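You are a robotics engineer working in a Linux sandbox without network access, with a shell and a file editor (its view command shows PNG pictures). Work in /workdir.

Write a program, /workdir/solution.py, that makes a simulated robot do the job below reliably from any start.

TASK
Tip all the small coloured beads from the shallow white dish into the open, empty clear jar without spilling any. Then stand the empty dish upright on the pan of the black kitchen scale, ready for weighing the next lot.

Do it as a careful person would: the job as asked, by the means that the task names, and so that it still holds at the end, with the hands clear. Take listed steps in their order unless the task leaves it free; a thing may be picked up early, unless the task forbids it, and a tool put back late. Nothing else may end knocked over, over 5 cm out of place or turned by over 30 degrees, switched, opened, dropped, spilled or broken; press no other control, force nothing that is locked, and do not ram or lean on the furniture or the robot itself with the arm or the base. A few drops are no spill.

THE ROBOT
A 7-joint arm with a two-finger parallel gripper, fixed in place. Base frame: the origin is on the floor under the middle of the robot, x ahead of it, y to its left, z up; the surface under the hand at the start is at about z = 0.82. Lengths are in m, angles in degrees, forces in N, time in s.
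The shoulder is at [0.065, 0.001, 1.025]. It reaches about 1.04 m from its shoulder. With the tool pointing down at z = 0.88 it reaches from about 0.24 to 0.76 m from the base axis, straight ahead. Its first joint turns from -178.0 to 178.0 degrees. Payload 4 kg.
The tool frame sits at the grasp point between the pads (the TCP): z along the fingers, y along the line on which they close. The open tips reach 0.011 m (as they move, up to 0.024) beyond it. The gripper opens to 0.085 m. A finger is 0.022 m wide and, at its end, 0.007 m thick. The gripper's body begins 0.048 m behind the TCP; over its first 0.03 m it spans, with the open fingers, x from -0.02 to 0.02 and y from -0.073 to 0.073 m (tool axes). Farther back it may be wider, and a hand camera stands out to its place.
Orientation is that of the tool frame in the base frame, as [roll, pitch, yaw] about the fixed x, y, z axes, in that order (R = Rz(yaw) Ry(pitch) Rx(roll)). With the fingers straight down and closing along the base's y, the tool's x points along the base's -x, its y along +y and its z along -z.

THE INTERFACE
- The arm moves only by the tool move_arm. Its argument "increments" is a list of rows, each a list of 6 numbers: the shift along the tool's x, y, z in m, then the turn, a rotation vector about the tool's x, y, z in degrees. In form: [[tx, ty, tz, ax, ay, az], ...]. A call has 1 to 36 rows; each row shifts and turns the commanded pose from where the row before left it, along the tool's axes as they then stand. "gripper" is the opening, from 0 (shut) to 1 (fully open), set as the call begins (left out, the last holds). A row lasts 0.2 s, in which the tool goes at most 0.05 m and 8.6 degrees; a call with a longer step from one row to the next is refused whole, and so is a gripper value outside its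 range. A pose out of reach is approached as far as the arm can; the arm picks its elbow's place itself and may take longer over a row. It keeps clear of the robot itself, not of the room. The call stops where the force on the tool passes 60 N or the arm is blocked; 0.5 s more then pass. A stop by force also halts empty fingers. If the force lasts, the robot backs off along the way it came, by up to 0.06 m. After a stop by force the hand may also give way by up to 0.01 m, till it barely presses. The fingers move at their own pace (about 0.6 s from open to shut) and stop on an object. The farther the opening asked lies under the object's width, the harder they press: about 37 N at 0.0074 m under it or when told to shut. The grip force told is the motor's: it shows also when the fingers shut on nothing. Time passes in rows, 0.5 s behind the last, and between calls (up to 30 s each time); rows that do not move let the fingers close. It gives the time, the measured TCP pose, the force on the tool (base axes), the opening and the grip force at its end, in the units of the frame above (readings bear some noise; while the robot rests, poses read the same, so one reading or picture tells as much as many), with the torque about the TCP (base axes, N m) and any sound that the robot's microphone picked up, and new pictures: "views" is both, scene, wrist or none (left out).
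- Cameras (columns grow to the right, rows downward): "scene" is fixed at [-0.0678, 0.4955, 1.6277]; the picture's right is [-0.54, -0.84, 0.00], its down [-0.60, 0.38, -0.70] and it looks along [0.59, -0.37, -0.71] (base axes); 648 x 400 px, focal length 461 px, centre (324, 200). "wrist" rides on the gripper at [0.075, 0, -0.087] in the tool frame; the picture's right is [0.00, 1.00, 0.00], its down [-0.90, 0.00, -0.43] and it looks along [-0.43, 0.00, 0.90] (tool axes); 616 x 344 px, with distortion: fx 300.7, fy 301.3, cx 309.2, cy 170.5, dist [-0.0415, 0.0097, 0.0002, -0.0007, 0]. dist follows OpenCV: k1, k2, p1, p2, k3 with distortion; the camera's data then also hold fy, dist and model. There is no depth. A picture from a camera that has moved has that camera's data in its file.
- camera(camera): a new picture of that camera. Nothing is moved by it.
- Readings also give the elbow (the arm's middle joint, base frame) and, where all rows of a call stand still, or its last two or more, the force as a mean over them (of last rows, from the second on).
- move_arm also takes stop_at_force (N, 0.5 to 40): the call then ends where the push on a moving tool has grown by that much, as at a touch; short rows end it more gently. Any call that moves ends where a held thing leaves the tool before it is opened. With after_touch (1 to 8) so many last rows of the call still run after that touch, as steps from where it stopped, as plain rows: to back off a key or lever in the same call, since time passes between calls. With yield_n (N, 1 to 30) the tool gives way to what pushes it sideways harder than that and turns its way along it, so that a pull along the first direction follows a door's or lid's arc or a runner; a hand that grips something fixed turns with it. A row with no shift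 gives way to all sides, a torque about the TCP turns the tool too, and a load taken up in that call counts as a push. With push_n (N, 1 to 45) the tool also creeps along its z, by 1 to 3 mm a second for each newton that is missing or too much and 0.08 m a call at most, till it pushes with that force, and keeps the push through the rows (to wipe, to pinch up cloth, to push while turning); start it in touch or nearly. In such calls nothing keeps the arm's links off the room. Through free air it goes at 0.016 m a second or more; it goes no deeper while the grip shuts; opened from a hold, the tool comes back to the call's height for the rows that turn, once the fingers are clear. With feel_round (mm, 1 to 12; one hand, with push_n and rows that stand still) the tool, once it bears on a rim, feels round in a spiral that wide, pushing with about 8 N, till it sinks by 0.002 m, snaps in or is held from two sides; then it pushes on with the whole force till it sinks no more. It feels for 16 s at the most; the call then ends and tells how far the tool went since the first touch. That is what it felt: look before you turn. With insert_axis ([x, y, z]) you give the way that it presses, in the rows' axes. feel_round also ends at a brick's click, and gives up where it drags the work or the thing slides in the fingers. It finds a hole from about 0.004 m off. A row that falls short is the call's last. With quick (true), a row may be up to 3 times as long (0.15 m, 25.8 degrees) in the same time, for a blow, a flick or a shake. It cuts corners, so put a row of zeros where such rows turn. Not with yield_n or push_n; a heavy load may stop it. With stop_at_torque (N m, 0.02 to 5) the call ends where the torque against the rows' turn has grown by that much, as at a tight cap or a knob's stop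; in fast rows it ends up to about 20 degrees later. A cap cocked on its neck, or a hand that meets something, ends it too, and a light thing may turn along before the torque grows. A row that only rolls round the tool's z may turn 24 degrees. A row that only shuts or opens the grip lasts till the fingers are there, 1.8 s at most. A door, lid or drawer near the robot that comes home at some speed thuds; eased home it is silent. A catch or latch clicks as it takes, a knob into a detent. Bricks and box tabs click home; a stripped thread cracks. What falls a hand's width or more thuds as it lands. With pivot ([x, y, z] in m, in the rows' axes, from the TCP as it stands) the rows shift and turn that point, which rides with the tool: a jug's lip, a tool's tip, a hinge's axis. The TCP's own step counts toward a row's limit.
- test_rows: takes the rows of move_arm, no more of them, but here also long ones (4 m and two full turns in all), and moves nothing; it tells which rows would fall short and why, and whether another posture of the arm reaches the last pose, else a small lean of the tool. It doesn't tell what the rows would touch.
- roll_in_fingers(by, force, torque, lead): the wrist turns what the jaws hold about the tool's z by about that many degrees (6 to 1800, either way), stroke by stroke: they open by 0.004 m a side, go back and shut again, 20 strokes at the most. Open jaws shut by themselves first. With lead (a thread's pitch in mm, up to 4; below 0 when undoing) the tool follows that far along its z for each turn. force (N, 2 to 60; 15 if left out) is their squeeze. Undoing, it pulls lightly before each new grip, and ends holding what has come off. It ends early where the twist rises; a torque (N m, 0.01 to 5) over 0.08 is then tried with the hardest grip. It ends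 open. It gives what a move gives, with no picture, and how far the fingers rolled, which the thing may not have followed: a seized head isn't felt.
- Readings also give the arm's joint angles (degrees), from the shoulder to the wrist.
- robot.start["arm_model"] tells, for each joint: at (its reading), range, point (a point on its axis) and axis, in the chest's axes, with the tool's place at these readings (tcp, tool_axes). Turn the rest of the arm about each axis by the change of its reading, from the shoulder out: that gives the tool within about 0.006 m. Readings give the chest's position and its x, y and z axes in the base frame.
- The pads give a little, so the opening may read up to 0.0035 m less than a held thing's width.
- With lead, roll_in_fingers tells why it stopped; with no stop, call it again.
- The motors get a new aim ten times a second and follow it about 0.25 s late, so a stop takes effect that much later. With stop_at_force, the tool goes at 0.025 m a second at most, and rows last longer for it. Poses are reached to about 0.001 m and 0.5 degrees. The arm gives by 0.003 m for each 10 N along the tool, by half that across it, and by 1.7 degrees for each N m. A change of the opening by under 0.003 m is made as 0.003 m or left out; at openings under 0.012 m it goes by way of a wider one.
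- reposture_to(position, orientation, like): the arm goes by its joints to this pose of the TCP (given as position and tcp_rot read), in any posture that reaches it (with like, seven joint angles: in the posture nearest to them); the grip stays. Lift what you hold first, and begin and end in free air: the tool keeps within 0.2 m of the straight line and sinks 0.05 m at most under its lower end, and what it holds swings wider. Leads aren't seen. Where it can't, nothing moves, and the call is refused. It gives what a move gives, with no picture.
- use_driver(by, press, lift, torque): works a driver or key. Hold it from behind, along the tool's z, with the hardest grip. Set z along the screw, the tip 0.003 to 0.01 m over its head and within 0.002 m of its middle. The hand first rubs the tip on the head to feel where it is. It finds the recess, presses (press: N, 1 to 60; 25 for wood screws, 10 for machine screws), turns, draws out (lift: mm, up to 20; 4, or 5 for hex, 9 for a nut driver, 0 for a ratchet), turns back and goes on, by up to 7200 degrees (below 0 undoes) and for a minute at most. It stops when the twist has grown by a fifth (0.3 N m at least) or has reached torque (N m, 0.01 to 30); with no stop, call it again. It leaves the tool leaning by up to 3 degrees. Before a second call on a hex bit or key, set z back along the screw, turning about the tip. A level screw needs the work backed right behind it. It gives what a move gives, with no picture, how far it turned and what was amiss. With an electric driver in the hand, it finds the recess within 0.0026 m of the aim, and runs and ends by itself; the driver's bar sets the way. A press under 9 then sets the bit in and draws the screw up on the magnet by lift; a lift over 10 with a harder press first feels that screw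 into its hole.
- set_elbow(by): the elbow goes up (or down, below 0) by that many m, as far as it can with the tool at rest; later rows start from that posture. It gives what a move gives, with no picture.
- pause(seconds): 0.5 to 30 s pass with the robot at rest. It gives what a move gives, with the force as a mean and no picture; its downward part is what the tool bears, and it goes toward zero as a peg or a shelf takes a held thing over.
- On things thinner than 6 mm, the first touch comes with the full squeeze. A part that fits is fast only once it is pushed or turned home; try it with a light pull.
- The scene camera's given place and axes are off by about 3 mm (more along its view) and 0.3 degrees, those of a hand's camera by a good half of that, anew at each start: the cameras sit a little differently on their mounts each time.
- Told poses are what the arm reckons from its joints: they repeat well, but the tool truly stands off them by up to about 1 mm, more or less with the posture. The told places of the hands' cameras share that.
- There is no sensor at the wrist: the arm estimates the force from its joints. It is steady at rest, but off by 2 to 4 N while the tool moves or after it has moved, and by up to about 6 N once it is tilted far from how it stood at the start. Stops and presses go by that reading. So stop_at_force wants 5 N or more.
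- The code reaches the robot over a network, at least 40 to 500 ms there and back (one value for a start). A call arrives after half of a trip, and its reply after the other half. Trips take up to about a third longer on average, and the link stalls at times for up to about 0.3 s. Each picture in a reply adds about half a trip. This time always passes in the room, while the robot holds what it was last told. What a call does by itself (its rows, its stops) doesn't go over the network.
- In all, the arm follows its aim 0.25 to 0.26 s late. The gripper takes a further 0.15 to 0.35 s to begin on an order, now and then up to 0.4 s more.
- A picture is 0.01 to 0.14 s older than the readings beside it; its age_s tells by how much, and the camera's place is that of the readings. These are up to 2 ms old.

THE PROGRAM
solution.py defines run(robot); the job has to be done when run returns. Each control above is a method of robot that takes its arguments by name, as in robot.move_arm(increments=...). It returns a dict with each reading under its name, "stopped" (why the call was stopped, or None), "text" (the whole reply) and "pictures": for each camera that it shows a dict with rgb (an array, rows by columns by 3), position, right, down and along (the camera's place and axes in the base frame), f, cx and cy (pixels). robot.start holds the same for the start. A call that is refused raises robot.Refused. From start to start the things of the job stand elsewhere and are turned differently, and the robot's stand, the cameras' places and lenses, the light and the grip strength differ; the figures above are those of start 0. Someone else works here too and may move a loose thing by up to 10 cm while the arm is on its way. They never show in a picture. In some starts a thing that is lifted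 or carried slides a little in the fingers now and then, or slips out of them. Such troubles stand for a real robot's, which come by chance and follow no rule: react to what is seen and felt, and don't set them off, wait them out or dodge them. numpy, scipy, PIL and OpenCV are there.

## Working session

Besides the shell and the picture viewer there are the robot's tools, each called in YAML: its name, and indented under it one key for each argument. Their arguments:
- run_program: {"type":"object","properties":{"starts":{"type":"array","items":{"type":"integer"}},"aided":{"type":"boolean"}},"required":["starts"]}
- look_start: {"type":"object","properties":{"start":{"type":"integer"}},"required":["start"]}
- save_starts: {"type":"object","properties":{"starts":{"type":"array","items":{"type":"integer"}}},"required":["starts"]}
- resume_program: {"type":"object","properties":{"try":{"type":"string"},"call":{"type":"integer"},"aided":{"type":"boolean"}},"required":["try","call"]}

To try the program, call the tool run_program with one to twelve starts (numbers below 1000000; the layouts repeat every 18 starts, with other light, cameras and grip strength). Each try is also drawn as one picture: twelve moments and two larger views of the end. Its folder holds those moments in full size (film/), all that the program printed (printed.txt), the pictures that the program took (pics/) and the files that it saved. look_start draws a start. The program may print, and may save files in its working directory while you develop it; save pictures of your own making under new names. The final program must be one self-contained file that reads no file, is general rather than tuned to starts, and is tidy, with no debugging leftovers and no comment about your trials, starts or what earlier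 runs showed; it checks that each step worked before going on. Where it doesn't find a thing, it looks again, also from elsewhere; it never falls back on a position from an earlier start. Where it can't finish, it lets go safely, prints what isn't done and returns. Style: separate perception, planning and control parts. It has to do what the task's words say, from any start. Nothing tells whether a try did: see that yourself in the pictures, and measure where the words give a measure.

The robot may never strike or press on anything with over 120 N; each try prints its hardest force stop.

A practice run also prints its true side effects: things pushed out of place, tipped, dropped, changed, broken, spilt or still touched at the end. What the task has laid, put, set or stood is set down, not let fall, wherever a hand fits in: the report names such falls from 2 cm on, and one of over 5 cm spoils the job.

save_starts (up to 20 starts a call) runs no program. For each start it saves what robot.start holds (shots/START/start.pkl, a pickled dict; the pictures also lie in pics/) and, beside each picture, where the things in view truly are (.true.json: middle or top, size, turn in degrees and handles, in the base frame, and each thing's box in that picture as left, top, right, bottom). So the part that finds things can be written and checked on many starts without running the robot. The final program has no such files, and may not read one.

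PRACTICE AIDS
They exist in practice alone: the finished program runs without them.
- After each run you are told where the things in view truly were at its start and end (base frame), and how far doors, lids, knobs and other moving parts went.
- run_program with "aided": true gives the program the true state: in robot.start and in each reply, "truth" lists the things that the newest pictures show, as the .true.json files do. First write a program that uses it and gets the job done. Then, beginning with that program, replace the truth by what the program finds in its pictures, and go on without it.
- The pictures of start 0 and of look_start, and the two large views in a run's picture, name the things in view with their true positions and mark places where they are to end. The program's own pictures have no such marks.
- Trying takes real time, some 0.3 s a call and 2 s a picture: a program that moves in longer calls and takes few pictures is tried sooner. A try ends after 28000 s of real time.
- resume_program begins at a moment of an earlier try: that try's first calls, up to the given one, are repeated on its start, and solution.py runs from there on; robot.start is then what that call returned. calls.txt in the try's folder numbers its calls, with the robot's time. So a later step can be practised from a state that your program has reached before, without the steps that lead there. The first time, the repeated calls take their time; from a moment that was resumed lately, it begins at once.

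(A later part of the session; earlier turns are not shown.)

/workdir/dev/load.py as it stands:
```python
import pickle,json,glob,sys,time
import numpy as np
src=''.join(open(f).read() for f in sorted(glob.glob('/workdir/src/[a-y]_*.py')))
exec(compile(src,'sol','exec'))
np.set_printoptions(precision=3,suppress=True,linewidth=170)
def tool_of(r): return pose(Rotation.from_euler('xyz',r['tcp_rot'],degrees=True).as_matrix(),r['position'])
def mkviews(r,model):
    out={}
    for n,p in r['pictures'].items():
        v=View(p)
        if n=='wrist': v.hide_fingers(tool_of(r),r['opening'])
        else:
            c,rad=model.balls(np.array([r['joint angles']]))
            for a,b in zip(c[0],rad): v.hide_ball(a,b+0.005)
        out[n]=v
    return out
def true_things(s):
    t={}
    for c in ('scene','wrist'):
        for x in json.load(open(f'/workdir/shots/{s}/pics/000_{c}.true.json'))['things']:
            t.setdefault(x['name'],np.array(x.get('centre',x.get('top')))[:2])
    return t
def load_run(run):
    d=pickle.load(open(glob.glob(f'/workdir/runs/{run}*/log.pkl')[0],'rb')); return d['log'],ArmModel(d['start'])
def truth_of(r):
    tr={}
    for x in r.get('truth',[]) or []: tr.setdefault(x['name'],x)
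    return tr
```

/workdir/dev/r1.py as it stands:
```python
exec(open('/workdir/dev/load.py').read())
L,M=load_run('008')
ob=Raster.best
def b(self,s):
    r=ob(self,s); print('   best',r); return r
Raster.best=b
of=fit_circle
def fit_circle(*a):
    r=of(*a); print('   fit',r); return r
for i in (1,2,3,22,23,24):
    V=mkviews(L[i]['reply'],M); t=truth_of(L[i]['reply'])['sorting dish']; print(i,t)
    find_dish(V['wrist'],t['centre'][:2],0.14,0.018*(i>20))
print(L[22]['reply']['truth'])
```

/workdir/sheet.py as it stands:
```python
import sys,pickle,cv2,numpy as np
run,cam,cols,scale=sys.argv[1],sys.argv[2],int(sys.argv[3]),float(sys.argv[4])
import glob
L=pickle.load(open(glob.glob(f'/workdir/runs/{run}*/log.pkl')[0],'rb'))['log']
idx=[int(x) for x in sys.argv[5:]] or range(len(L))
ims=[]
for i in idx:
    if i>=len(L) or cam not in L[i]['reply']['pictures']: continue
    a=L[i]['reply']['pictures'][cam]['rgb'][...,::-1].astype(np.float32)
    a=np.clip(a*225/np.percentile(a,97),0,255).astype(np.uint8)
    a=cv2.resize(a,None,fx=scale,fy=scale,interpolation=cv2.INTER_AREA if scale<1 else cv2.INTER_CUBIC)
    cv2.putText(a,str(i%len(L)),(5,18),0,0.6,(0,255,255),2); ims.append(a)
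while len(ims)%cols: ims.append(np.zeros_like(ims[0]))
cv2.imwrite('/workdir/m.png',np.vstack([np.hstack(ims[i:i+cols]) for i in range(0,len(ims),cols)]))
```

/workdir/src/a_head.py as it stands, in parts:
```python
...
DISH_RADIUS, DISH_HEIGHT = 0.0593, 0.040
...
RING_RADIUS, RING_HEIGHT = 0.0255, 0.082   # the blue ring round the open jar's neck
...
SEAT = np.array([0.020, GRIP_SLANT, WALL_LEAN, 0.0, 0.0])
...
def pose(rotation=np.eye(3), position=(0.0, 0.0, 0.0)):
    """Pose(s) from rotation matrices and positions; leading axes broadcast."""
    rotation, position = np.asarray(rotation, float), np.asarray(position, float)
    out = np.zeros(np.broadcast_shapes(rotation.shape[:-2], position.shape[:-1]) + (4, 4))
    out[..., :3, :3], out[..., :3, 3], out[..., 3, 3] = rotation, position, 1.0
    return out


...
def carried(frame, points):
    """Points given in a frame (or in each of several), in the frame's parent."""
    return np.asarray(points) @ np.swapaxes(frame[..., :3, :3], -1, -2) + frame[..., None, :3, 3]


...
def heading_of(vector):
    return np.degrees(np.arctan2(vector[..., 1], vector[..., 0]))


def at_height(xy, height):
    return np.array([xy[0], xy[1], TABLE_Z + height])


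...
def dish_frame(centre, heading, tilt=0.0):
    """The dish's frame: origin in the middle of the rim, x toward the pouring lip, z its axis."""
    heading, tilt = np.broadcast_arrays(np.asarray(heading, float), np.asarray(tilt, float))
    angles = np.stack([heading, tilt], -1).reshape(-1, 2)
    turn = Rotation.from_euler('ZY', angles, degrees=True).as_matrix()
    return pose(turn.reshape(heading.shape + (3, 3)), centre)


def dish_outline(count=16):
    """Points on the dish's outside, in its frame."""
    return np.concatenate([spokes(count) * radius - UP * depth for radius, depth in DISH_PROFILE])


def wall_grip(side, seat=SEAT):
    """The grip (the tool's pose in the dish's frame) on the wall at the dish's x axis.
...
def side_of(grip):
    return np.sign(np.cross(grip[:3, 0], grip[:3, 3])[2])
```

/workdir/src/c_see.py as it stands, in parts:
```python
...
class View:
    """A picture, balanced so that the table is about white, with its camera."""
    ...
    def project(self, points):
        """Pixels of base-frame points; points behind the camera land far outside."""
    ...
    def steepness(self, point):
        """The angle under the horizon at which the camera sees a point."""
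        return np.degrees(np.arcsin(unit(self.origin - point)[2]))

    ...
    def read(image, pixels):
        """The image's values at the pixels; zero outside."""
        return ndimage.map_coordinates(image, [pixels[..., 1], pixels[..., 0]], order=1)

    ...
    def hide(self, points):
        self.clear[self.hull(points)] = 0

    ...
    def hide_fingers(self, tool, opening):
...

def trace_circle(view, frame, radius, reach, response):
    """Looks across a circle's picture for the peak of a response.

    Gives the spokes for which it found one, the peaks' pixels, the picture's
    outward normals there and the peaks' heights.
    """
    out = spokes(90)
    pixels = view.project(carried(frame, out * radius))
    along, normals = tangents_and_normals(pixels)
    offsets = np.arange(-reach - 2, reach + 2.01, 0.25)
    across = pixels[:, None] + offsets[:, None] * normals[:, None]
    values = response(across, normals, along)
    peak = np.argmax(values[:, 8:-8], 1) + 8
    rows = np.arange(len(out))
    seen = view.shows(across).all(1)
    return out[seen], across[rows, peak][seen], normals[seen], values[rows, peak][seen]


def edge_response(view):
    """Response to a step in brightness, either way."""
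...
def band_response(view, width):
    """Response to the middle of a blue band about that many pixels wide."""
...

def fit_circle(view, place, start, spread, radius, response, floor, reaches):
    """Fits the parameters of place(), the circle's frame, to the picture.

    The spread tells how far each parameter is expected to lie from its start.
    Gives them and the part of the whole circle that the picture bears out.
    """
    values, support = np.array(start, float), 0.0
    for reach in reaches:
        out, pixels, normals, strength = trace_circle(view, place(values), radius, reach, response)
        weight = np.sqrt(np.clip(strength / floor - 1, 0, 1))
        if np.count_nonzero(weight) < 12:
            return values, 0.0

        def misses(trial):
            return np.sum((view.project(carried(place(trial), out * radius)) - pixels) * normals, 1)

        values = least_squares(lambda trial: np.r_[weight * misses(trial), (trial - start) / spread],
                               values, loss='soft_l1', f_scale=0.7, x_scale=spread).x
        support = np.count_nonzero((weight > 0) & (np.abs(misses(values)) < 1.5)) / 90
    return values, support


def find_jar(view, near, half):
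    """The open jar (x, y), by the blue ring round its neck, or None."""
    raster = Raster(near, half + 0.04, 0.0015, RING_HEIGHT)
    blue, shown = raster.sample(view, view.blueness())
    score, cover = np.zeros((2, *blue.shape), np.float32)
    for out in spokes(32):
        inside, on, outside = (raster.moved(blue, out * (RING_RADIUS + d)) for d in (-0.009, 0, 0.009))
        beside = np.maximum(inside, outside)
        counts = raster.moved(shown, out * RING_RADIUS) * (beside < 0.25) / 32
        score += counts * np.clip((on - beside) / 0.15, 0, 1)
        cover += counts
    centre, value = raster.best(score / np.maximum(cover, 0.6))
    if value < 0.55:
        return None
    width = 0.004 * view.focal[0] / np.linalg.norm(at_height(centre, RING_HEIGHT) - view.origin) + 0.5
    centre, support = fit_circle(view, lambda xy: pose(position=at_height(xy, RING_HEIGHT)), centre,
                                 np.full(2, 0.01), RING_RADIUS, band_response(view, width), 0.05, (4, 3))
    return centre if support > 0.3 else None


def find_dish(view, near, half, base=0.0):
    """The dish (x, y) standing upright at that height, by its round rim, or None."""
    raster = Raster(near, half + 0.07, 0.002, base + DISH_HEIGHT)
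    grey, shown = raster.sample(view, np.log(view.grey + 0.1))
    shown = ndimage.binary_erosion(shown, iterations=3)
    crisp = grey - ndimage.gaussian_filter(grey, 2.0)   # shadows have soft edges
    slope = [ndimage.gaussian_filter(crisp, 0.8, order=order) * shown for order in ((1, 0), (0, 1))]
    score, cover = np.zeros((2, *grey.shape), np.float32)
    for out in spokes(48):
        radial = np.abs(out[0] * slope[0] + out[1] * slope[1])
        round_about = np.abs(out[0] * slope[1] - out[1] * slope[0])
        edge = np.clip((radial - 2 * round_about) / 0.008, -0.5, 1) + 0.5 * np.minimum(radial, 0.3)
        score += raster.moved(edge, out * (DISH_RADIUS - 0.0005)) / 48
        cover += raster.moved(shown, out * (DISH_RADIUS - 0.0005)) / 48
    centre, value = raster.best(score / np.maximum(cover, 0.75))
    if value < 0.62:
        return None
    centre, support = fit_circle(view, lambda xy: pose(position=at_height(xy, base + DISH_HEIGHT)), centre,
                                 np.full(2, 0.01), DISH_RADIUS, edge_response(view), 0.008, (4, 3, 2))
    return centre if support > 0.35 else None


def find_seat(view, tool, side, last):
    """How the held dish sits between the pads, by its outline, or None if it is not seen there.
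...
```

View /workdir/m.png

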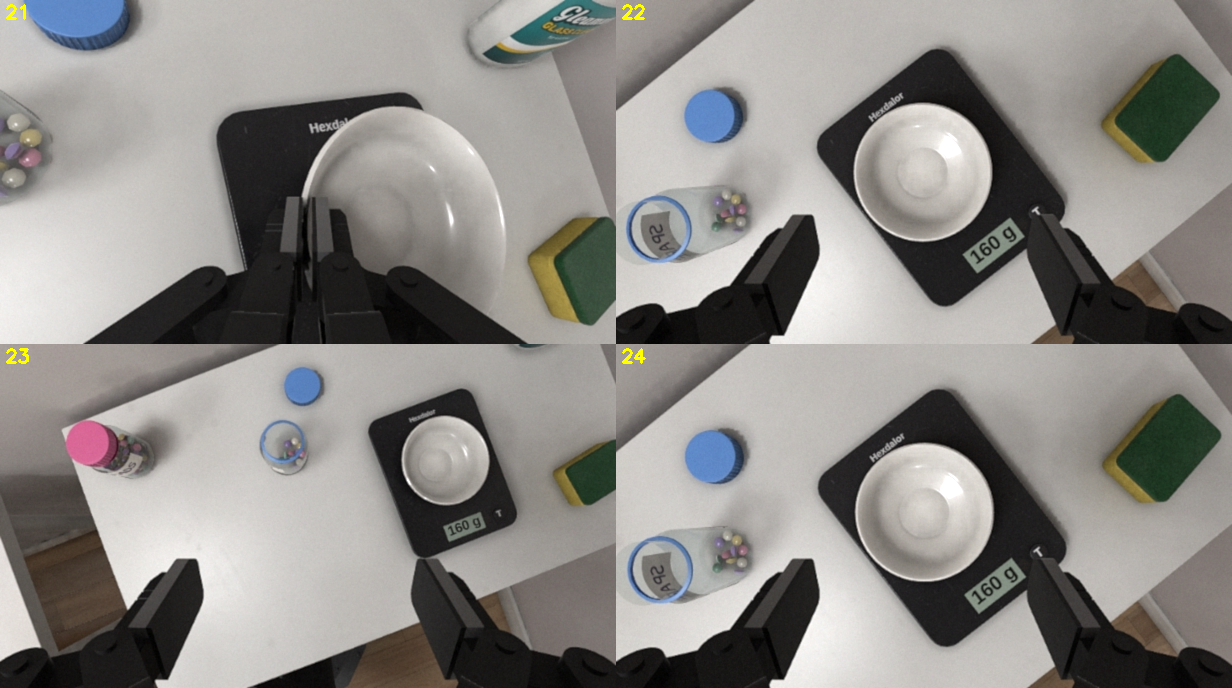

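```bash
cd /workdir && python - <<'EOF'
s=open('src/c_see.py').read()
a=s.index("def fit_circle"); b=s.index("def find_jar")
new='''def fit_circle(view, start, height, radius, response, floor, reaches):
    """Fits a level circle at that height to the picture, in which it may look a little swollen.

    Gives its middle (x, y) and the part of the whole circle that the picture bears out.
    """
    start, spread = np.r_[start, 0.0], np.array([0.01, 0.01, 0.0005])
    values, support = start, 0.0
    for reach in reaches:
        out, pixels, normals, strength = trace_circle(
            view, at_height(values, height), radius + values[2], reach, response)
        weight = np.sqrt(np.clip(strength / floor - 1, 0, 1))
        if np.count_nonzero(weight) < 12:
            return values[:2], 0.0

        def misses(trial):
            return np.sum((view.project(at_height(trial, height) + out * (radius + trial[2])) - pixels) * normals, 1)

        values = least_squares(lambda trial: np.r_[weight * misses(trial), (trial - start) / spread],
                               values, loss='soft_l1', f_scale=0.7, x_scale=spread).x
        support = np.count_nonzero((weight > 0) & (np.abs(misses(values)) < 1.5)) / 90
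    return values[:2], support


'''
s=s[:a]+new+s[b:]
s=s.replace("def trace_circle(view, frame, radius,","def trace_circle(view, centre, radius,").replace("pixels = view.project(carried(frame, out * radius))","pixels = view.project(centre + out * radius)")
s=s.replace('''fit_circle(view, lambda xy: pose(position=at_height(xy, RING_HEIGHT)), centre,
                                 np.full(2, 0.01), RING_RADIUS, band_response(view, width), 0.05, (4, 3))''','''fit_circle(view, centre, RING_HEIGHT, RING_RADIUS, band_response(view, width), 0.05, (4, 3))''')
s=s.replace('''fit_circle(view, lambda xy: pose(position=at_height(xy, base + DISH_HEIGHT)), centre,
                                 np.full(2, 0.01), DISH_RADIUS, edge_response(view), 0.008, (4, 3, 2))''','''fit_circle(view, centre, base + DISH_HEIGHT, DISH_RADIUS, edge_response(view), 0.008, (4, 3, 2))''')
open('src/c_see.py','w').write(s)
EOF
python dev/r1.py | head -19; cat dev/p1.py; cat > dev/r6.py <<'EOF'
exec(open('/workdir/dev/load.py').read())
# dish / jar finder errors over runs
of=fit_circle
last=[None]
def fit_circle(*a):
    r=of(*a); last[0]=r[1]; return r
for run in sys.argv[1:]:
    L,M=load_run(run); o=[];j=[]
    tj=None
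    for i,e in enumerate(L):
        r=e['reply']; tr=truth_of(r); V=mkviews(r,M); v=V['wrist']
        if e['grip'] is None and 'sorting dish' in tr:
            t=tr['sorting dish']; base=t['foot_top_z'][0]-0.82; last[0]=0
            p=find_dish(v,t['centre'][:2],0.14,base)
            o.append('%d:%s s%.2f'%(i,None if p is None else np.round(1000*(p-t['centre'][:2]),1),last[0]))
        if e['grip'] is not None:
            v.hide(carried(tool_of(r)@np.linalg.inv(e['grip']),1.03*dish_outline(32)))
        if 'bead jar' in tr:
            t=tr['bead jar']; last[0]=0; p=find_jar(v,t['centre'][:2],0.14)
            j.append('%d:%s'%(i,'-' if p is None else '%.1f'%np.linalg.norm(1000*(p-t['centre'][:2]))))
    print(run,' '.join(o)); print('    jar',' '.join(j))
EOF
python dev/r6.py 008_start0 009_start{2,3,4,5,6,7}
```

```text
1 {'name': 'sorting dish', 'centre': [0.371, 0.343, 0.841], 'size': [0.12, 0.117, 0.041], 'yaw': 115.0, 'tilt': 0, 'foot_top_z': [0.82, 0.861]}
   best (array([0.371, 0.343]), 0.9615374803543091)
   fit (array([0.371, 0.344]), np.float64(0.9666666666666667))
2 {'name': 'sorting dish', 'centre': [0.371, 0.343, 0.841], 'size': [0.12, 0.117, 0.041], 'yaw': 115.0, 'tilt': 0, 'foot_top_z': [0.82, 0.861]}
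   best (array([0.371, 0.343]), 0.9392386674880981)
   fit (array([0.371, 0.345]), np.float64(0.9))
3 {'name': 'sorting dish', 'centre': [0.371, 0.343, 0.841], 'size': [0.12, 0.117, 0.041], 'yaw': 115.0, 'tilt': 0, 'foot_top_z': [0.82, 0.861]}
   best (array([0.377, 0.347]), 0.8895977139472961)
   fit (array([0.373, 0.346]), np.float64(0.45555555555555555))
22 {'name': 'sorting dish', 'centre': [0.628, 0.078, 0.859], 'size': [0.12, 0.117, 0.041], 'yaw': 159.0, 'tilt': 0, 'foot_top_z': [0.838, 0.879]}
   best (array([0.628, 0.076]), 1.0917607545852661)
   fit (array([0.628, 0.08 ]), np.float64(1.0))
23 {'name': 'sorting dish', 'centre': [0.628, 0.078, 0.859], 'size': [0.12, 0.117, 0.041], 'yaw': 159.0, 'tilt': 0, 'foot_top_z': [0.838, 0.879]}
   best (array([0.624, 0.078]), 1.0850393772125244)
   fit (array([0.626, 0.079]), np.float64(1.0))
24 {'name': 'sorting dish', 'centre': [0.628, 0.078, 0.859], 'size': [0.12, 0.117, 0.041], 'yaw': 159.0, 'tilt': 0, 'foot_top_z': [0.838, 0.879]}
   best (array([0.63 , 0.078]), 1.0687553882598877)
   fit (array([0.628, 0.08 ]), np.float64(1.0))
[{'name': 'sorting dish', 'centre': [0.628, 0.078, 0.859], 'size': [0.12, 0.117, 0.041], 'yaw': 159.0, 'tilt': 0, 'foot_top_z': [0.838, 0.879]}, {'name': 'bead jar', 'centre': [0.555, 0.284, 0.869], 'size': [0.064, 0.064, 0.098], 'yaw': -128.0, 'tilt': 0, 'foot_top_z': [0.82, 0.918]}, {'name': 'kitchen scale pan', 'top': [0.637, 0.072, 0.838], 'size': [0.146, 0.14], 'yaw': -45.0}, {'name': 'kitchen scale', 'centre': [0.624, 0.059, 0.829], 'size': [0.17, 0.22, 0.018], 'yaw': -45.0, 'tilt': 0, 'foot_top_z': [0.82, 0.838]}, {'name': 'kitchen scale tare button', 'centre': [0.602, -0.041, 0.839], 'handles': [[0.602, -0.041, 0.841]], 'moves': 'slides', 'axis': [0.0, 0.0, -1.0], 'now': -0.0, 'shut_open':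 [0.0, 0.002]}, {'name': 'spray bottle trigger', 'centre': [0.872, 0.033, 1.045], 'handles': [[0.867, 0.038, 1.04]], 'moves': 'turns', 'axis': [-0.71, -0.71, 0.0], 'pivot': [0.875, 0.03, 1.068], 'now': -0.0, 'shut_open': [0.0, 20.0]}, {'name': 'jar lid', 'centre': [0.657, 0.304, 0.827], 'size': [0.054, 0.054, 0.015], 'yaw': -45.0, 'tilt': 0, 'foot_top_z': [0.82, 0.835]}, {'name': 'sponge', 'centre': [0.721, -0.155, 0.836], 'corners': [[0.775, -0.156, 0.823], [0.702, -0.105, 0.823], [0.667, -0.154, 0.823], [0.741, -0.206, 0.837]], 'top_z': 0.852}, {'name': 'spray bottle', 'centre': [0.898, 0.007, 0.955], 'size': [0.111, 0.058, 0.27], 'yaw': -45.0, 'tilt': 0, 'foot_top_z': [0.82, 1.09]}, {'name': 'top craft chest drawer', 'centre': [0.531, 0.107, 0.696], 'handles': [[0.25, 0.129, 0.715], [0.553, -0.174, 0.715]], 'moves': 'slides', 'axis': [-0.71, -0.71, 0.0], 'now': 0.0, 'shut_open': [0.0, 0.373]}]
exec(open('/workdir/dev/load.py').read())
ims=[]
for s in map(int,sys.argv[1:]):
    st=pickle.load(open(f'shots/{s}/start.pkl','rb')); M=ArmModel(st); V=mkviews(st,M); T=true_things(s)
    t0=time.time(); v=V['scene']; near=(v.origin+v.axes[2]*(TABLE_Z-v.origin[2])/v.axes[2][2])[:2]
    e=lambda a,n: '  --  ' if a is None else '%5.1f'%(np.linalg.norm(a-T[n])*1000)
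    line=f'{s:3d}'
    for n,w in V.items():
        line+=f" {n}: jar {e(find_jar(w,near,0.55),'bead jar')} dish {e(find_dish(w,near,0.55),'sorting dish')} scale {e(find_scale([w],near,0.55),'kitchen scale pan')}"
    pk=find_shut_jar(v,near,0.6); b=find_bottle(V.values(),near,0.7)
    W=find_table_edges(V.values(),[T['bead jar'],T['sorting dish'],T['kitchen scale pan']]+[x for x in (pk,b) if x is not None])
    print(line,pk,b,[(round(float(heading_of(n))),round(float(o),3)) for n,o in W],'%.1f'%(time.time()-t0))
    if s<4:
        for w in V.values():
            a=np.clip(w.rgb[:,:,::-1]*200,0,255).astype(np.uint8); a[w.clear==0,2]+=50; ims.append(cv2.resize(a,(486,300)))
if len(ims)==8: cv2.imwrite('m.png',np.vstack([np.hstack(ims[0::2]),np.hstack(ims[1::2])]))
008_start0 0:[-0.7  0.1] s0.73 1:[-0.5  0.7] s0.97 2:[-0.2  1.7] s0.90 3:[1.6 2.5] s0.46 22:[-0.2  1.8] s1.00 23:[-1.5  1.4] s1.00 24:[-0.4  1.6] s1.00
    jar 0:1.6 1:1.4 2:1.9 3:- 4:- 5:1.5 6:1.3 7:1.1 8:1.1 9:1.2 10:1.3 11:1.5 12:1.4 13:1.2 14:1.5 15:1.6 16:2.1 17:- 18:- 19:1.6 20:3.1 21:- 22:3.7 23:1.9 24:3.3
009_start2 0:[ 3.3 -2.9] s0.63 1:[ 2.6 -1.6] s0.94 2:[ 1.8 -1.3] s0.82 3:[ 6.1 -1. ] s0.44 22:[ 0.7 -1.8] s1.00
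    jar 0:2.5 1:1.7 2:2.4 3:1.7 4:- 5:2.1 6:2.3 7:1.6 8:1.4 9:1.4 10:1.3 11:1.2 12:1.4 13:1.3 14:1.6 15:2.0 16:- 17:- 18:- 19:2.2 20:- 21:- 22:-
009_start3 0:[-0.1 -2. ] s0.93 1:[ 0.3 -1.8] s0.98 2:[ 0.  -1.9] s0.87 3:[ 2.1 -0.4] s0.49 22:[-0.4 -0.8] s1.00
    jar 0:0.7 1:0.4 2:0.7 3:1.4 4:- 5:0.5 6:- 7:1.3 8:0.9 9:0.8 10:0.9 11:1.1 12:1.0 13:1.1 14:1.2 15:1.2 16:3.3 17:- 18:- 19:- 20:- 21:- 22:-
009_start4 0:[-2.2 -2.6] s0.72 1:[-0.8 -2.2] s0.94 2:[ 1.3 -1.5] s0.92 3:[ 1.6 -1.8] s0.62
    jar 0:4.9 1:- 2:- 3:- 4:- 5:- 6:3.0 7:3.0 8:3.1 9:3.3 10:3.8
009_start5 0:[ 0.2 -0.5] s0.60 1:[1.  0.6] s0.93 2:[1.  0.9] s0.89 3:[3.4 2.3] s0.41 22:[0.3 0.3] s1.00
    jar 0:0.5 1:1.3 2:0.6 3:1.7 4:1.6 5:0.6 6:- 7:0.4 8:0.4 9:0.5 10:0.8 11:0.9 12:0.9 13:1.5 14:1.3 15:1.6 16:2.6 17:11.0 18:- 19:- 20:- 21:- 22:-
009_start6 0:[ 1.1 -3. ] s0.94 1:[ 1.  -2.6] s0.92 2:[ 0.2 -2.3] s0.91 3:[ 0.9 -1.5] s0.54 22:[-1.  -1.4] s1.00
    jar 0:1.9 1:- 2:2.5 3:- 4:- 5:2.6 6:1.6 7:1.4 8:1.4 9:1.3 10:1.6 11:1.4 12:1.2 13:1.2 14:1.9 15:2.6 16:3.1 17:- 18:- 19:1.9 20:- 21:- 22:-
009_start7 0:[-0.3 -1.2] s0.57 1:[-0.5  0. ] s0.92 2:[0.  1.8] s0.83 3:[-1.1  3.2] s0.70 22:[-0.   1.9] s1.00
    jar 0:2.0 1:2.9 2:4.3 3:6.5 4:- 5:4.2 6:- 7:3.1 8:3.1 9:3.2 10:3.6 11:3.8 12:4.3 13:6.2 14:5.7 15:6.7 16:5.7 17:- 18:- 19:- 20:- 21:- 22:-
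```

```bash
cd /workdir && python sheet.py 009_start3 wrist 3 0.8 7 9 10 11 12 13 14 15 16
```

```text
(no output)
```

View /workdir/m.png

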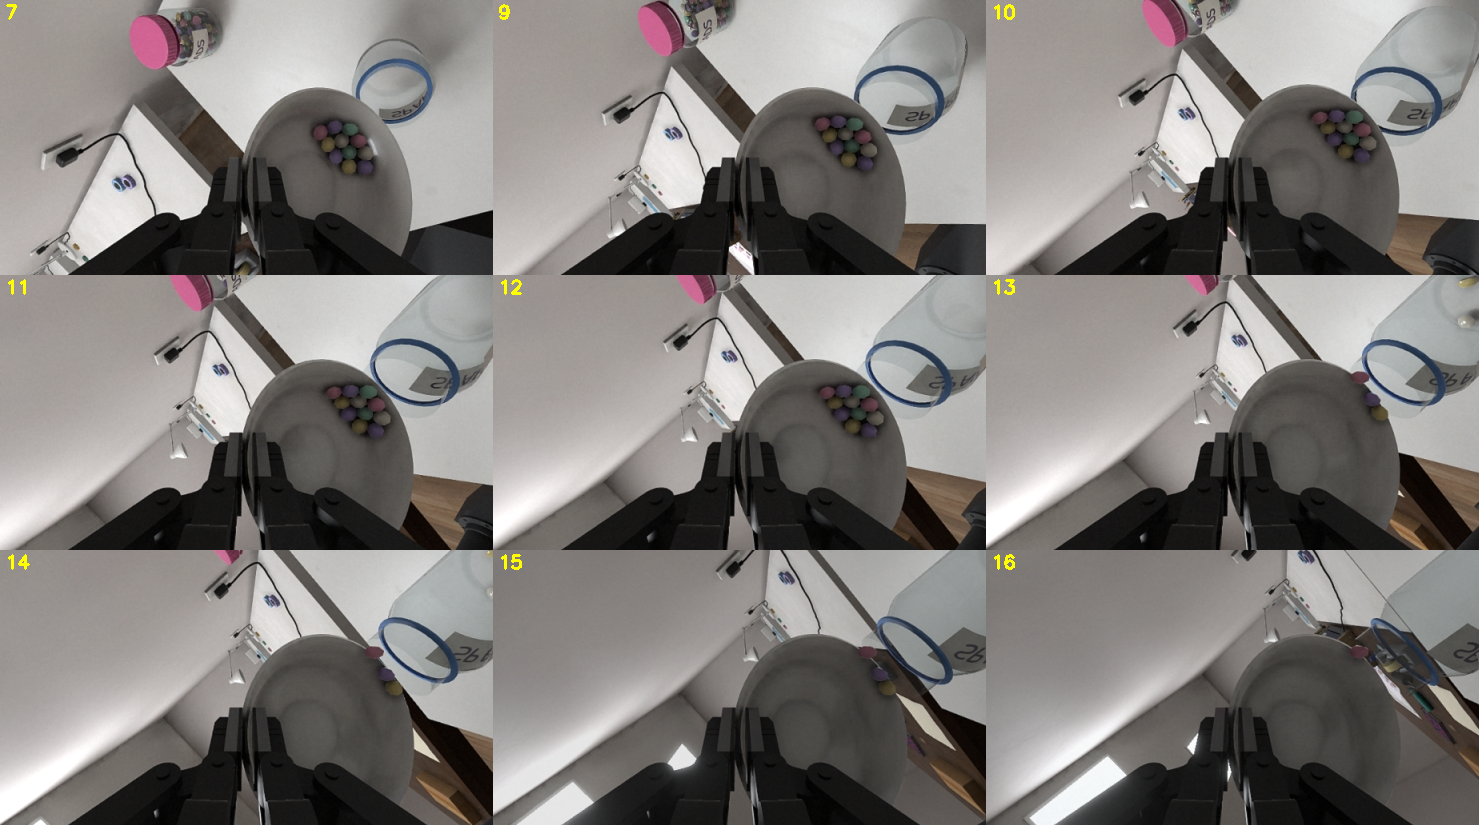

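```bash
cd /workdir && V=1 python dev/r4.py 008_start0 009_start2 009_start3 009_start5 009_start6 009_start7 | awk '{ if ($2=="seat") {o=$NF; if (o!=p || n<1) print; p=o; n++} else {print; n=0} }'; cat runs/009_start4/trace.txt; cat runs/009_start3/printed.txt | tail -30
```

```text
008_start0 mean [ 0.5 -1.9 -0.8  1.4  4.2] sd [0.6 0.5 1.1 0.6 0.3] maxdev [1.9 1.1 2.2 1.3 0.7] minq 3.56 0.10s
  4 seat [20.3 42.  20.4 -0.5 -0.3] q 3.83 err [-1.3 -0.9  0.2] 0.1 op 6.7
  5 seat [20.1 39.6 20.7 -0.1 -0.1] q 3.56 err [-1.1 -1.  -2.8] 0.4 op 6.1
  6 seat [18.6 34.8 21.9 -1.4 -0.5] q 4.49 err [ 0.4 -2.3 -2.8] 1.1 op 4.4
009_start2 mean [-0.1  0.6  0.6 -0.5  3.7] sd [0.6 0.3 0.4 0.8 0.3] maxdev [1.3 0.6 1.  1.9 0.7] minq 2.93 0.11s
  4 seat [20.2 40.8 20.4 -0.8  0.2] q 3.97 err [-0.8  0.4  1. ] -0.6 op 7.2
009_start3 mean [ 0.4 -0.3 -1.8  0.8  3.8] sd [0.7 0.8 0.9 0.6 0.4] maxdev [2.1 1.6 2.2 1.2 1. ] minq 2.94 0.11s
  4 seat [21.  40.3 20.7  0.5  0.6] q 4.05 err [-1.1  1.1  0.3] -0.2 op 7.0
  6 seat [20.8 38.4 21.1 -0.6  0.2] q 4.08 err [ 0.4  0.5 -1.3] 0.5 op 6.7
  10 seat [21.4 36.2 20.4 -0.8 -0.8] q 3.80 err [ 0.8 -1.4 -2.6] 1.2 op 6.3
  18 seat [20.4 27.2 18.8  0.2  0.3] q 4.30 err [ 0.1  0.3 -1.4] -0.3 op 5.2
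  19 seat [20.4 25.1 20.1 -0.5  0.2] q 4.64 err [ 0.8 -0.4 -1.8] 0.9 op 4.8
009_start5 mean [ 0.7 -1.  -1.5  1.1  3.8] sd [0.6 0.6 0.7 0.6 0.2] maxdev [1.  1.  1.8 2.3 0.4] minq 3.40 0.11s
  4 seat [21.  40.8 21.1 -1.5  0.2] q 3.64 err [-0.4 -0.   0.2] -1.1 op 7.2
009_start6 mean [-1.1 -0.  -1.2  0.8  3.9] sd [0.4 0.4 0.8 0.8 0.3] maxdev [1.  1.1 1.9 2.4 0.7] minq 3.27 0.11s
  4 seat [20.3 41.3 19.8 -1.4  0. ] q 3.94 err [-1.5  1.   0.4] -0.0 op 7.2
  20 seat [16.4 32.8 19.8  1.3  0.4] q 4.18 err [-1.1 -1.  -3.2] 1.8 op 6.4
009_start7 mean [-2.3 -0.1  1.7  0.8  3.6] sd [0.7 0.6 0.7 0.8 0.4] maxdev [1.3 1.4 1.6 2.1 1.3] minq 2.46 0.10s
  4 seat [19.6 40.4 21.7 -0.5  0.3] q 3.79 err [-2.6 -0.8  1.4] -1.2 op 7.3
ALL mean [-0.33 -0.45 -0.49  0.72  3.84] within sd [0.62 0.56 0.79 0.7  0.34]
 0 c2 t11 survey DISH(-2.7,-2.8) JAR(-3.7,-1.6) PAN(-6.3,-1.0) shut(0.459,0.644)
 1 c5 t16 look_at DISH(-1.1,-2.1) jar(-3.7,-1.6) pan[0.0,0.0]
  plan take the dish side -1 b -6 h 8 merit 3.98 n 6 [ 20  27 -18  97 -43  60  76] from [ 54   3 -15 109   8  44 -15]
 2 c8 t22 reach_for_dish DISH(-1.1,-2.1) jar(-3.7,-1.6) pan[0.0,0.0]
 3 c10 t26 reach_for_dish DISH(-1.1,-2.1) jar(-3.7,-1.6) pan[0.0,0.0]
 4 c14 t33 pick jar(-3.7,-1.6) pan[0.0,0.0] GRIP tilt 4.5 dg(8.7,4.4) op 6.8 err(4.3,-4.5,2.2;2.5) beads
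 5 c16 t36 pick jar(-3.7,-1.6) pan[0.0,0.0] GRIP tilt 1.2 dg(4.4,1.2) op 6.4 err(4.5,-2.2,3.0;0.2) beads
  plan pour side -1 b -96 h -411 merit 1.06 n 6 [  6  81 -26  48 -81  97 -79] from [ 17  28 -29  95 -32  56  65]
 6 c20 t48 reach_jar JAR(-2.1,2.3) pan[0.0,0.0] GRIP tilt 43.3 dg(4.3,1.9) op 5.2 err(-4.3,-1.0,3.5;-0.7) beads
 7 c22 t53 reach_jar JAR(-1.9,2.3) pan(-6.3,-1.0) GRIP tilt 82.8 dg(24.4,22.2) op 5.2 err(-4.4,19.4,-5.4;20.8) beads
 8 c24 t62 pour JAR(-2.5,2.0) pan(-6.3,-1.0) GRIP tilt 72.0 dg(6.3,2.9) op 4.8 err(-8.3,24.6,-12.2;23.0) beads
 9 c26 t69 pour JAR(-2.3,2.4) pan(-6.3,-1.0) GRIP tilt 81.9 dg(4.6,9.3) op 4.8 err(-7.6,28.2,-11.5;22.9) beads
10 c29 t80 pour JAR(-3.0,2.3) pan(-6.3,-1.0) GRIP tilt 91.8 dg(2.9,6.6) op 4.8 err(-14.4,29.8,-7.7;24.8) beads
  call 30 t 83.2 pour None [0.5821, 0.4463, 1.0091] 0.0048 [1.3, -0.8, -1.9] SHORT
done True True
```

```bash
cd /workdir && cat > dev/r7.py <<'EOF'
exec(open('/workdir/dev/load.py').read())
# unrolled view of the inside of the held dish: y across, depth along the wall
ims=[]
for run in sys.argv[1:]:
    L,M=load_run(run); seat=SEAT; row=[]
    for i,e in enumerate(L):
        if e['grip'] is None: continue
        r=e['reply']; tool=tool_of(r); side=side_of(e['grip'])
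        v=View(r['pictures']['wrist']); v.hide_fingers(tool,r['opening'])
        seat=find_seat(v,tool,side,seat); d=tool@np.linalg.inv(wall_grip(side,seat))
        tilt=np.degrees(np.arccos(d[2,2]))
        if not (7<=i<=16): continue
        d=dish_frame(d[:3,3],heading_of(d[:3,2]),tilt)
        dep=np.arange(-0.008,0.032,0.0005); y=np.arange(-0.035,0.035,0.0005)
        rad=np.interp(dep,[0,0.012,0.022,0.030,0.033],[0.0495,0.046,0.040,0.028,0.02])
        Y,D=np.meshgrid(y,dep); R=np.broadcast_to(rad[:,None],Y.shape)
        P=np.stack([np.sqrt(np.maximum(R**2-Y**2,0)),Y,-D],-1)
        px=v.project(carried(d,P.reshape(-1,3))).reshape(*Y.shape,2)
        im=cv2.remap(v.rgb[...,::-1].astype(np.float32),px[...,0].astype(np.float32),px[...,1].astype(np.float32),cv2.INTER_LINEAR)
        im=np.clip(im/np.percentile(im,70)*170,0,255).astype(np.uint8).copy()
        for yy in (-0.022,0,0.022): im[::2,int((yy+0.035)/0.0005)]=(0,0,255)
        im[16,::2]=(255,0,0)
        cv2.putText(im,'%.0f'%tilt,(2,76),0,0.4,(0,255,255),1); row.append(im)
    while len(row)<10: row.append(np.zeros_like(row[0]))
    ims.append(np.hstack(row))
cv2.imwrite('m.png',cv2.resize(np.vstack(ims),None,fx=1.3,fy=1.3))
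EOF
python dev/r7.py 008_start0 009_start{2,3,4,5,6,7}
```

```text
(no output)
```

View /workdir/m.png

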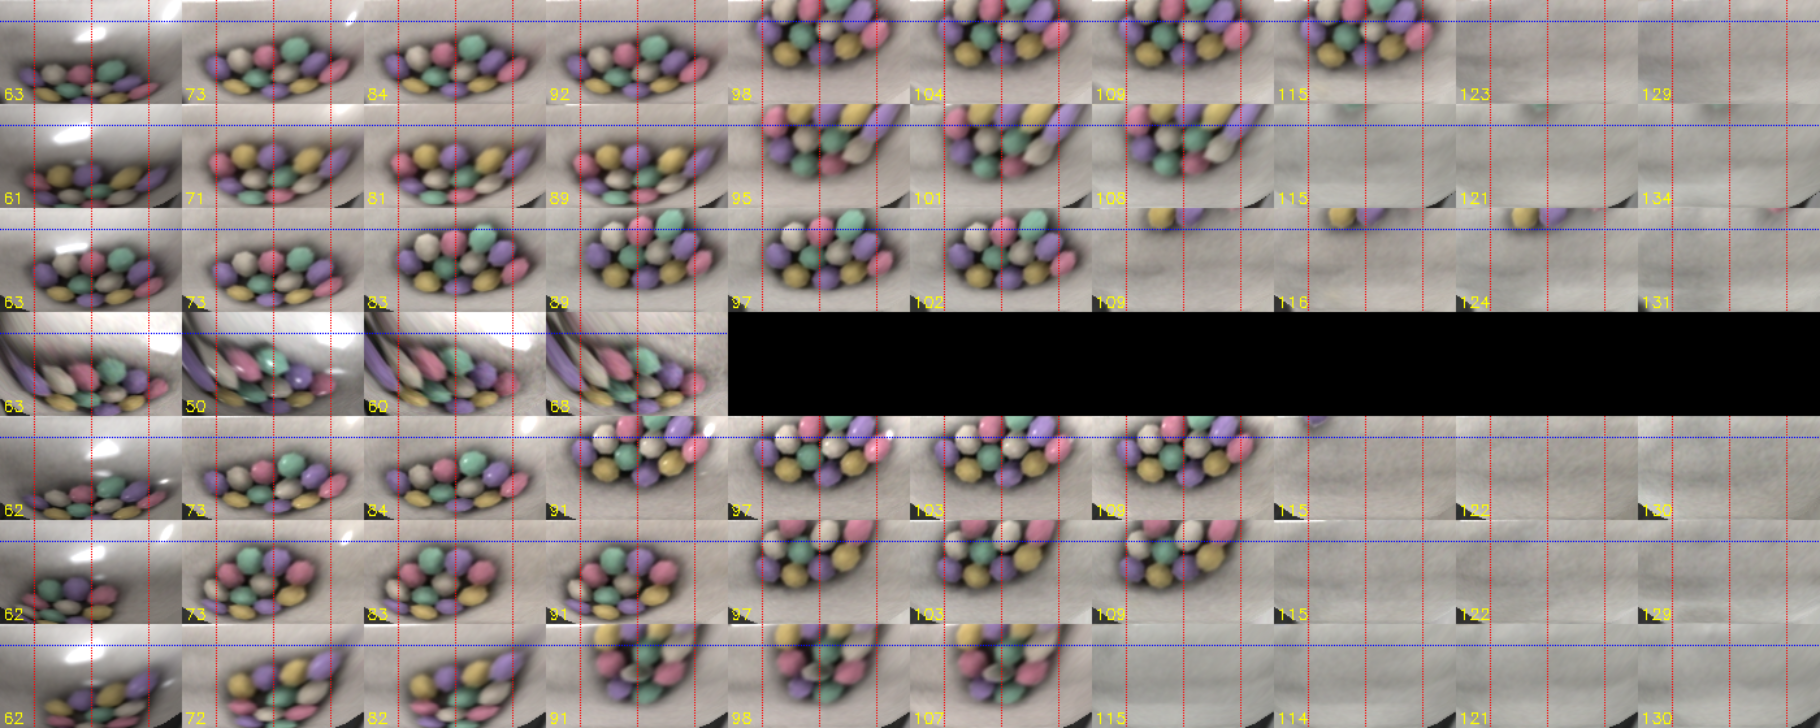

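```bash
cd /workdir && cat > dev/r8.py <<'EOF'
exec(open('/workdir/dev/load.py').read())
for run in sys.argv[1:]:
    L,M=load_run(run); o=[]
    for i,e in enumerate(L):
        r=e['reply']; tr=truth_of(r)
        if e['grip'] is None or 'bead jar' not in tr: continue
        v=mkviews(r,M)['wrist']; v.hide(carried(tool_of(r)@np.linalg.inv(e['grip']),1.03*dish_outline(32)))
        t=tr['bead jar']; p=find_jar(v,t['centre'][:2],0.14)
        o.append('%d:%.0f/%s'%(i,v.steepness(at_height(t['centre'],0.06)),'-' if p is None else '%.1f'%np.linalg.norm(1000*(p-t['centre'][:2]))))
    print(run,' '.join(o))
EOF
python dev/r8.py 008_start0 009_start{2,3,4,5,6,7}; python sheet.py 009_start3 wrist 2 0.8 19 20; cp m.png m1.png;  python sheet.py 009_start3 scene 2 0.76 19 20; python -c "
import cv2,numpy as np
a=cv2.imread('m1.png');b=cv2.imread('m.png');w=min(a.shape[1],b.shape[1]);cv2.imwrite('m.png',np.vstack([a[:,:w],b[:,:w]]))"
```

```text
008_start0 4:23/- 5:45/1.5 6:82/1.3 7:71/1.1 8:65/1.1 9:58/1.2 10:52/1.3 11:47/1.5 12:43/1.4 13:37/1.2 14:33/1.5 15:26/1.6 16:19/2.1 17:11/- 18:21/- 19:82/1.6 20:63/3.1 21:50/-
009_start2 4:31/- 5:54/2.1 6:71/2.3 7:65/1.6 8:59/1.4 9:52/1.4 10:46/1.3 11:42/1.2 12:37/1.4 13:32/1.3 14:24/1.6 15:22/2.0 16:10/- 17:4/- 18:18/- 19:71/2.2 20:34/- 21:21/-
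009_start3 4:42/- 5:64/0.5 6:75/- 7:73/1.3 8:67/0.9 9:59/0.8 10:54/0.9 11:48/1.1 12:44/1.0 13:39/1.1 14:33/1.2 15:27/1.2 16:19/3.3 17:11/- 18:25/- 19:74/- 20:40/- 21:26/-
009_start4 4:23/- 5:42/- 6:30/3.0 7:55/3.0 8:58/3.1 9:50/3.3 10:44/3.8
009_start5 4:20/1.6 5:41/0.6 6:74/- 7:76/0.4 8:68/0.4 9:61/0.5 10:54/0.8 11:49/0.9 12:45/0.9 13:40/1.5 14:35/1.3 15:29/1.6 16:22/2.6 17:13/11.0 18:18/- 19:75/- 20:43/- 21:28/-
009_start6 4:29/- 5:52/2.6 6:74/1.6 7:73/1.4 8:67/1.4 9:59/1.3 10:54/1.6 11:49/1.4 12:44/1.2 13:39/1.2 14:33/1.9 15:28/2.6 16:22/3.1 17:13/- 18:19/- 19:73/1.9 20:46/- 21:30/-
009_start7 4:21/- 5:42/4.2 6:68/- 7:66/3.1 8:59/3.1 9:52/3.2 10:46/3.6 11:42/3.8 12:33/4.3 13:27/6.2 14:28/5.7 15:22/6.7 16:15/5.7 17:7/- 18:14/- 19:70/- 20:42/- 21:28/-
```

View /workdir/m.png

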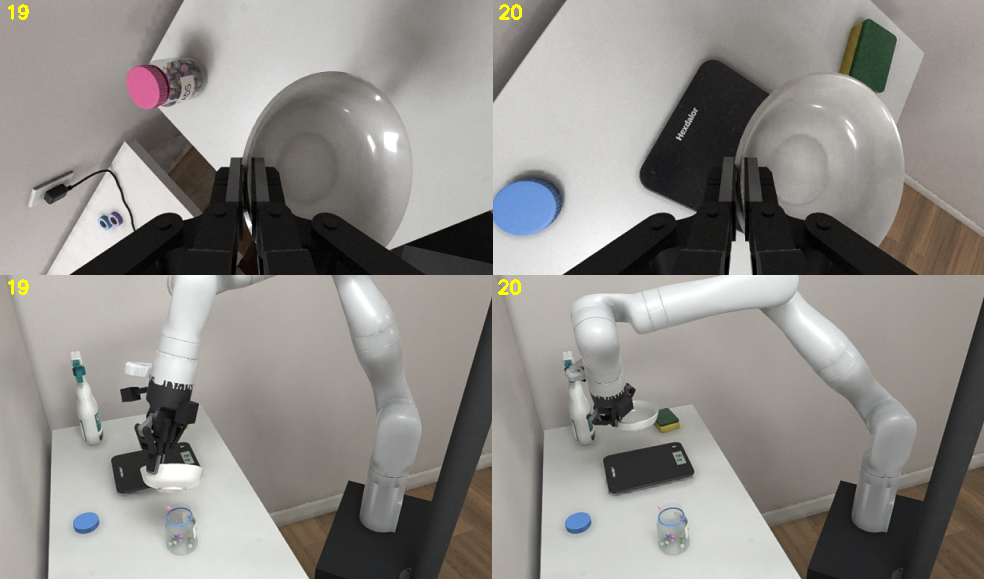

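```bash
cd /workdir && python - <<'EOF'
exec(open('/workdir/dev/load.py').read())
ims=[]
for run in ('009_start3','009_start5','009_start6','009_start7','008_start0'):
    L,M=load_run(run); row=[]
    for i in (1,20,22):
        r=L[i]['reply']; v=View(r['pictures']['scene']); j=L[i]['room']['jar']
        p=v.project(at_height(j,0.05)).astype(int); a=r['pictures']['scene']['rgb'][...,::-1]
        a=cv2.copyMakeBorder(a,50,50,50,50,0); row.append(cv2.resize(a[p[1]:p[1]+100,p[0]+10:p[0]+90],None,fx=4,fy=4,interpolation=cv2.INTER_CUBIC))
    ims.append(np.vstack(row[1:]))
cv2.imwrite('m.png',np.hstack(ims))
EOF
ls runs/009_start3/film
```

```text
00_0s.png
01_9s.png
02_20s.png
03_30s.png
04_43s.png
05_60s.png
06_80s.png
07_92s.png
08_111s.png
09_118s.png
10_141s.png
11_142s.png
```

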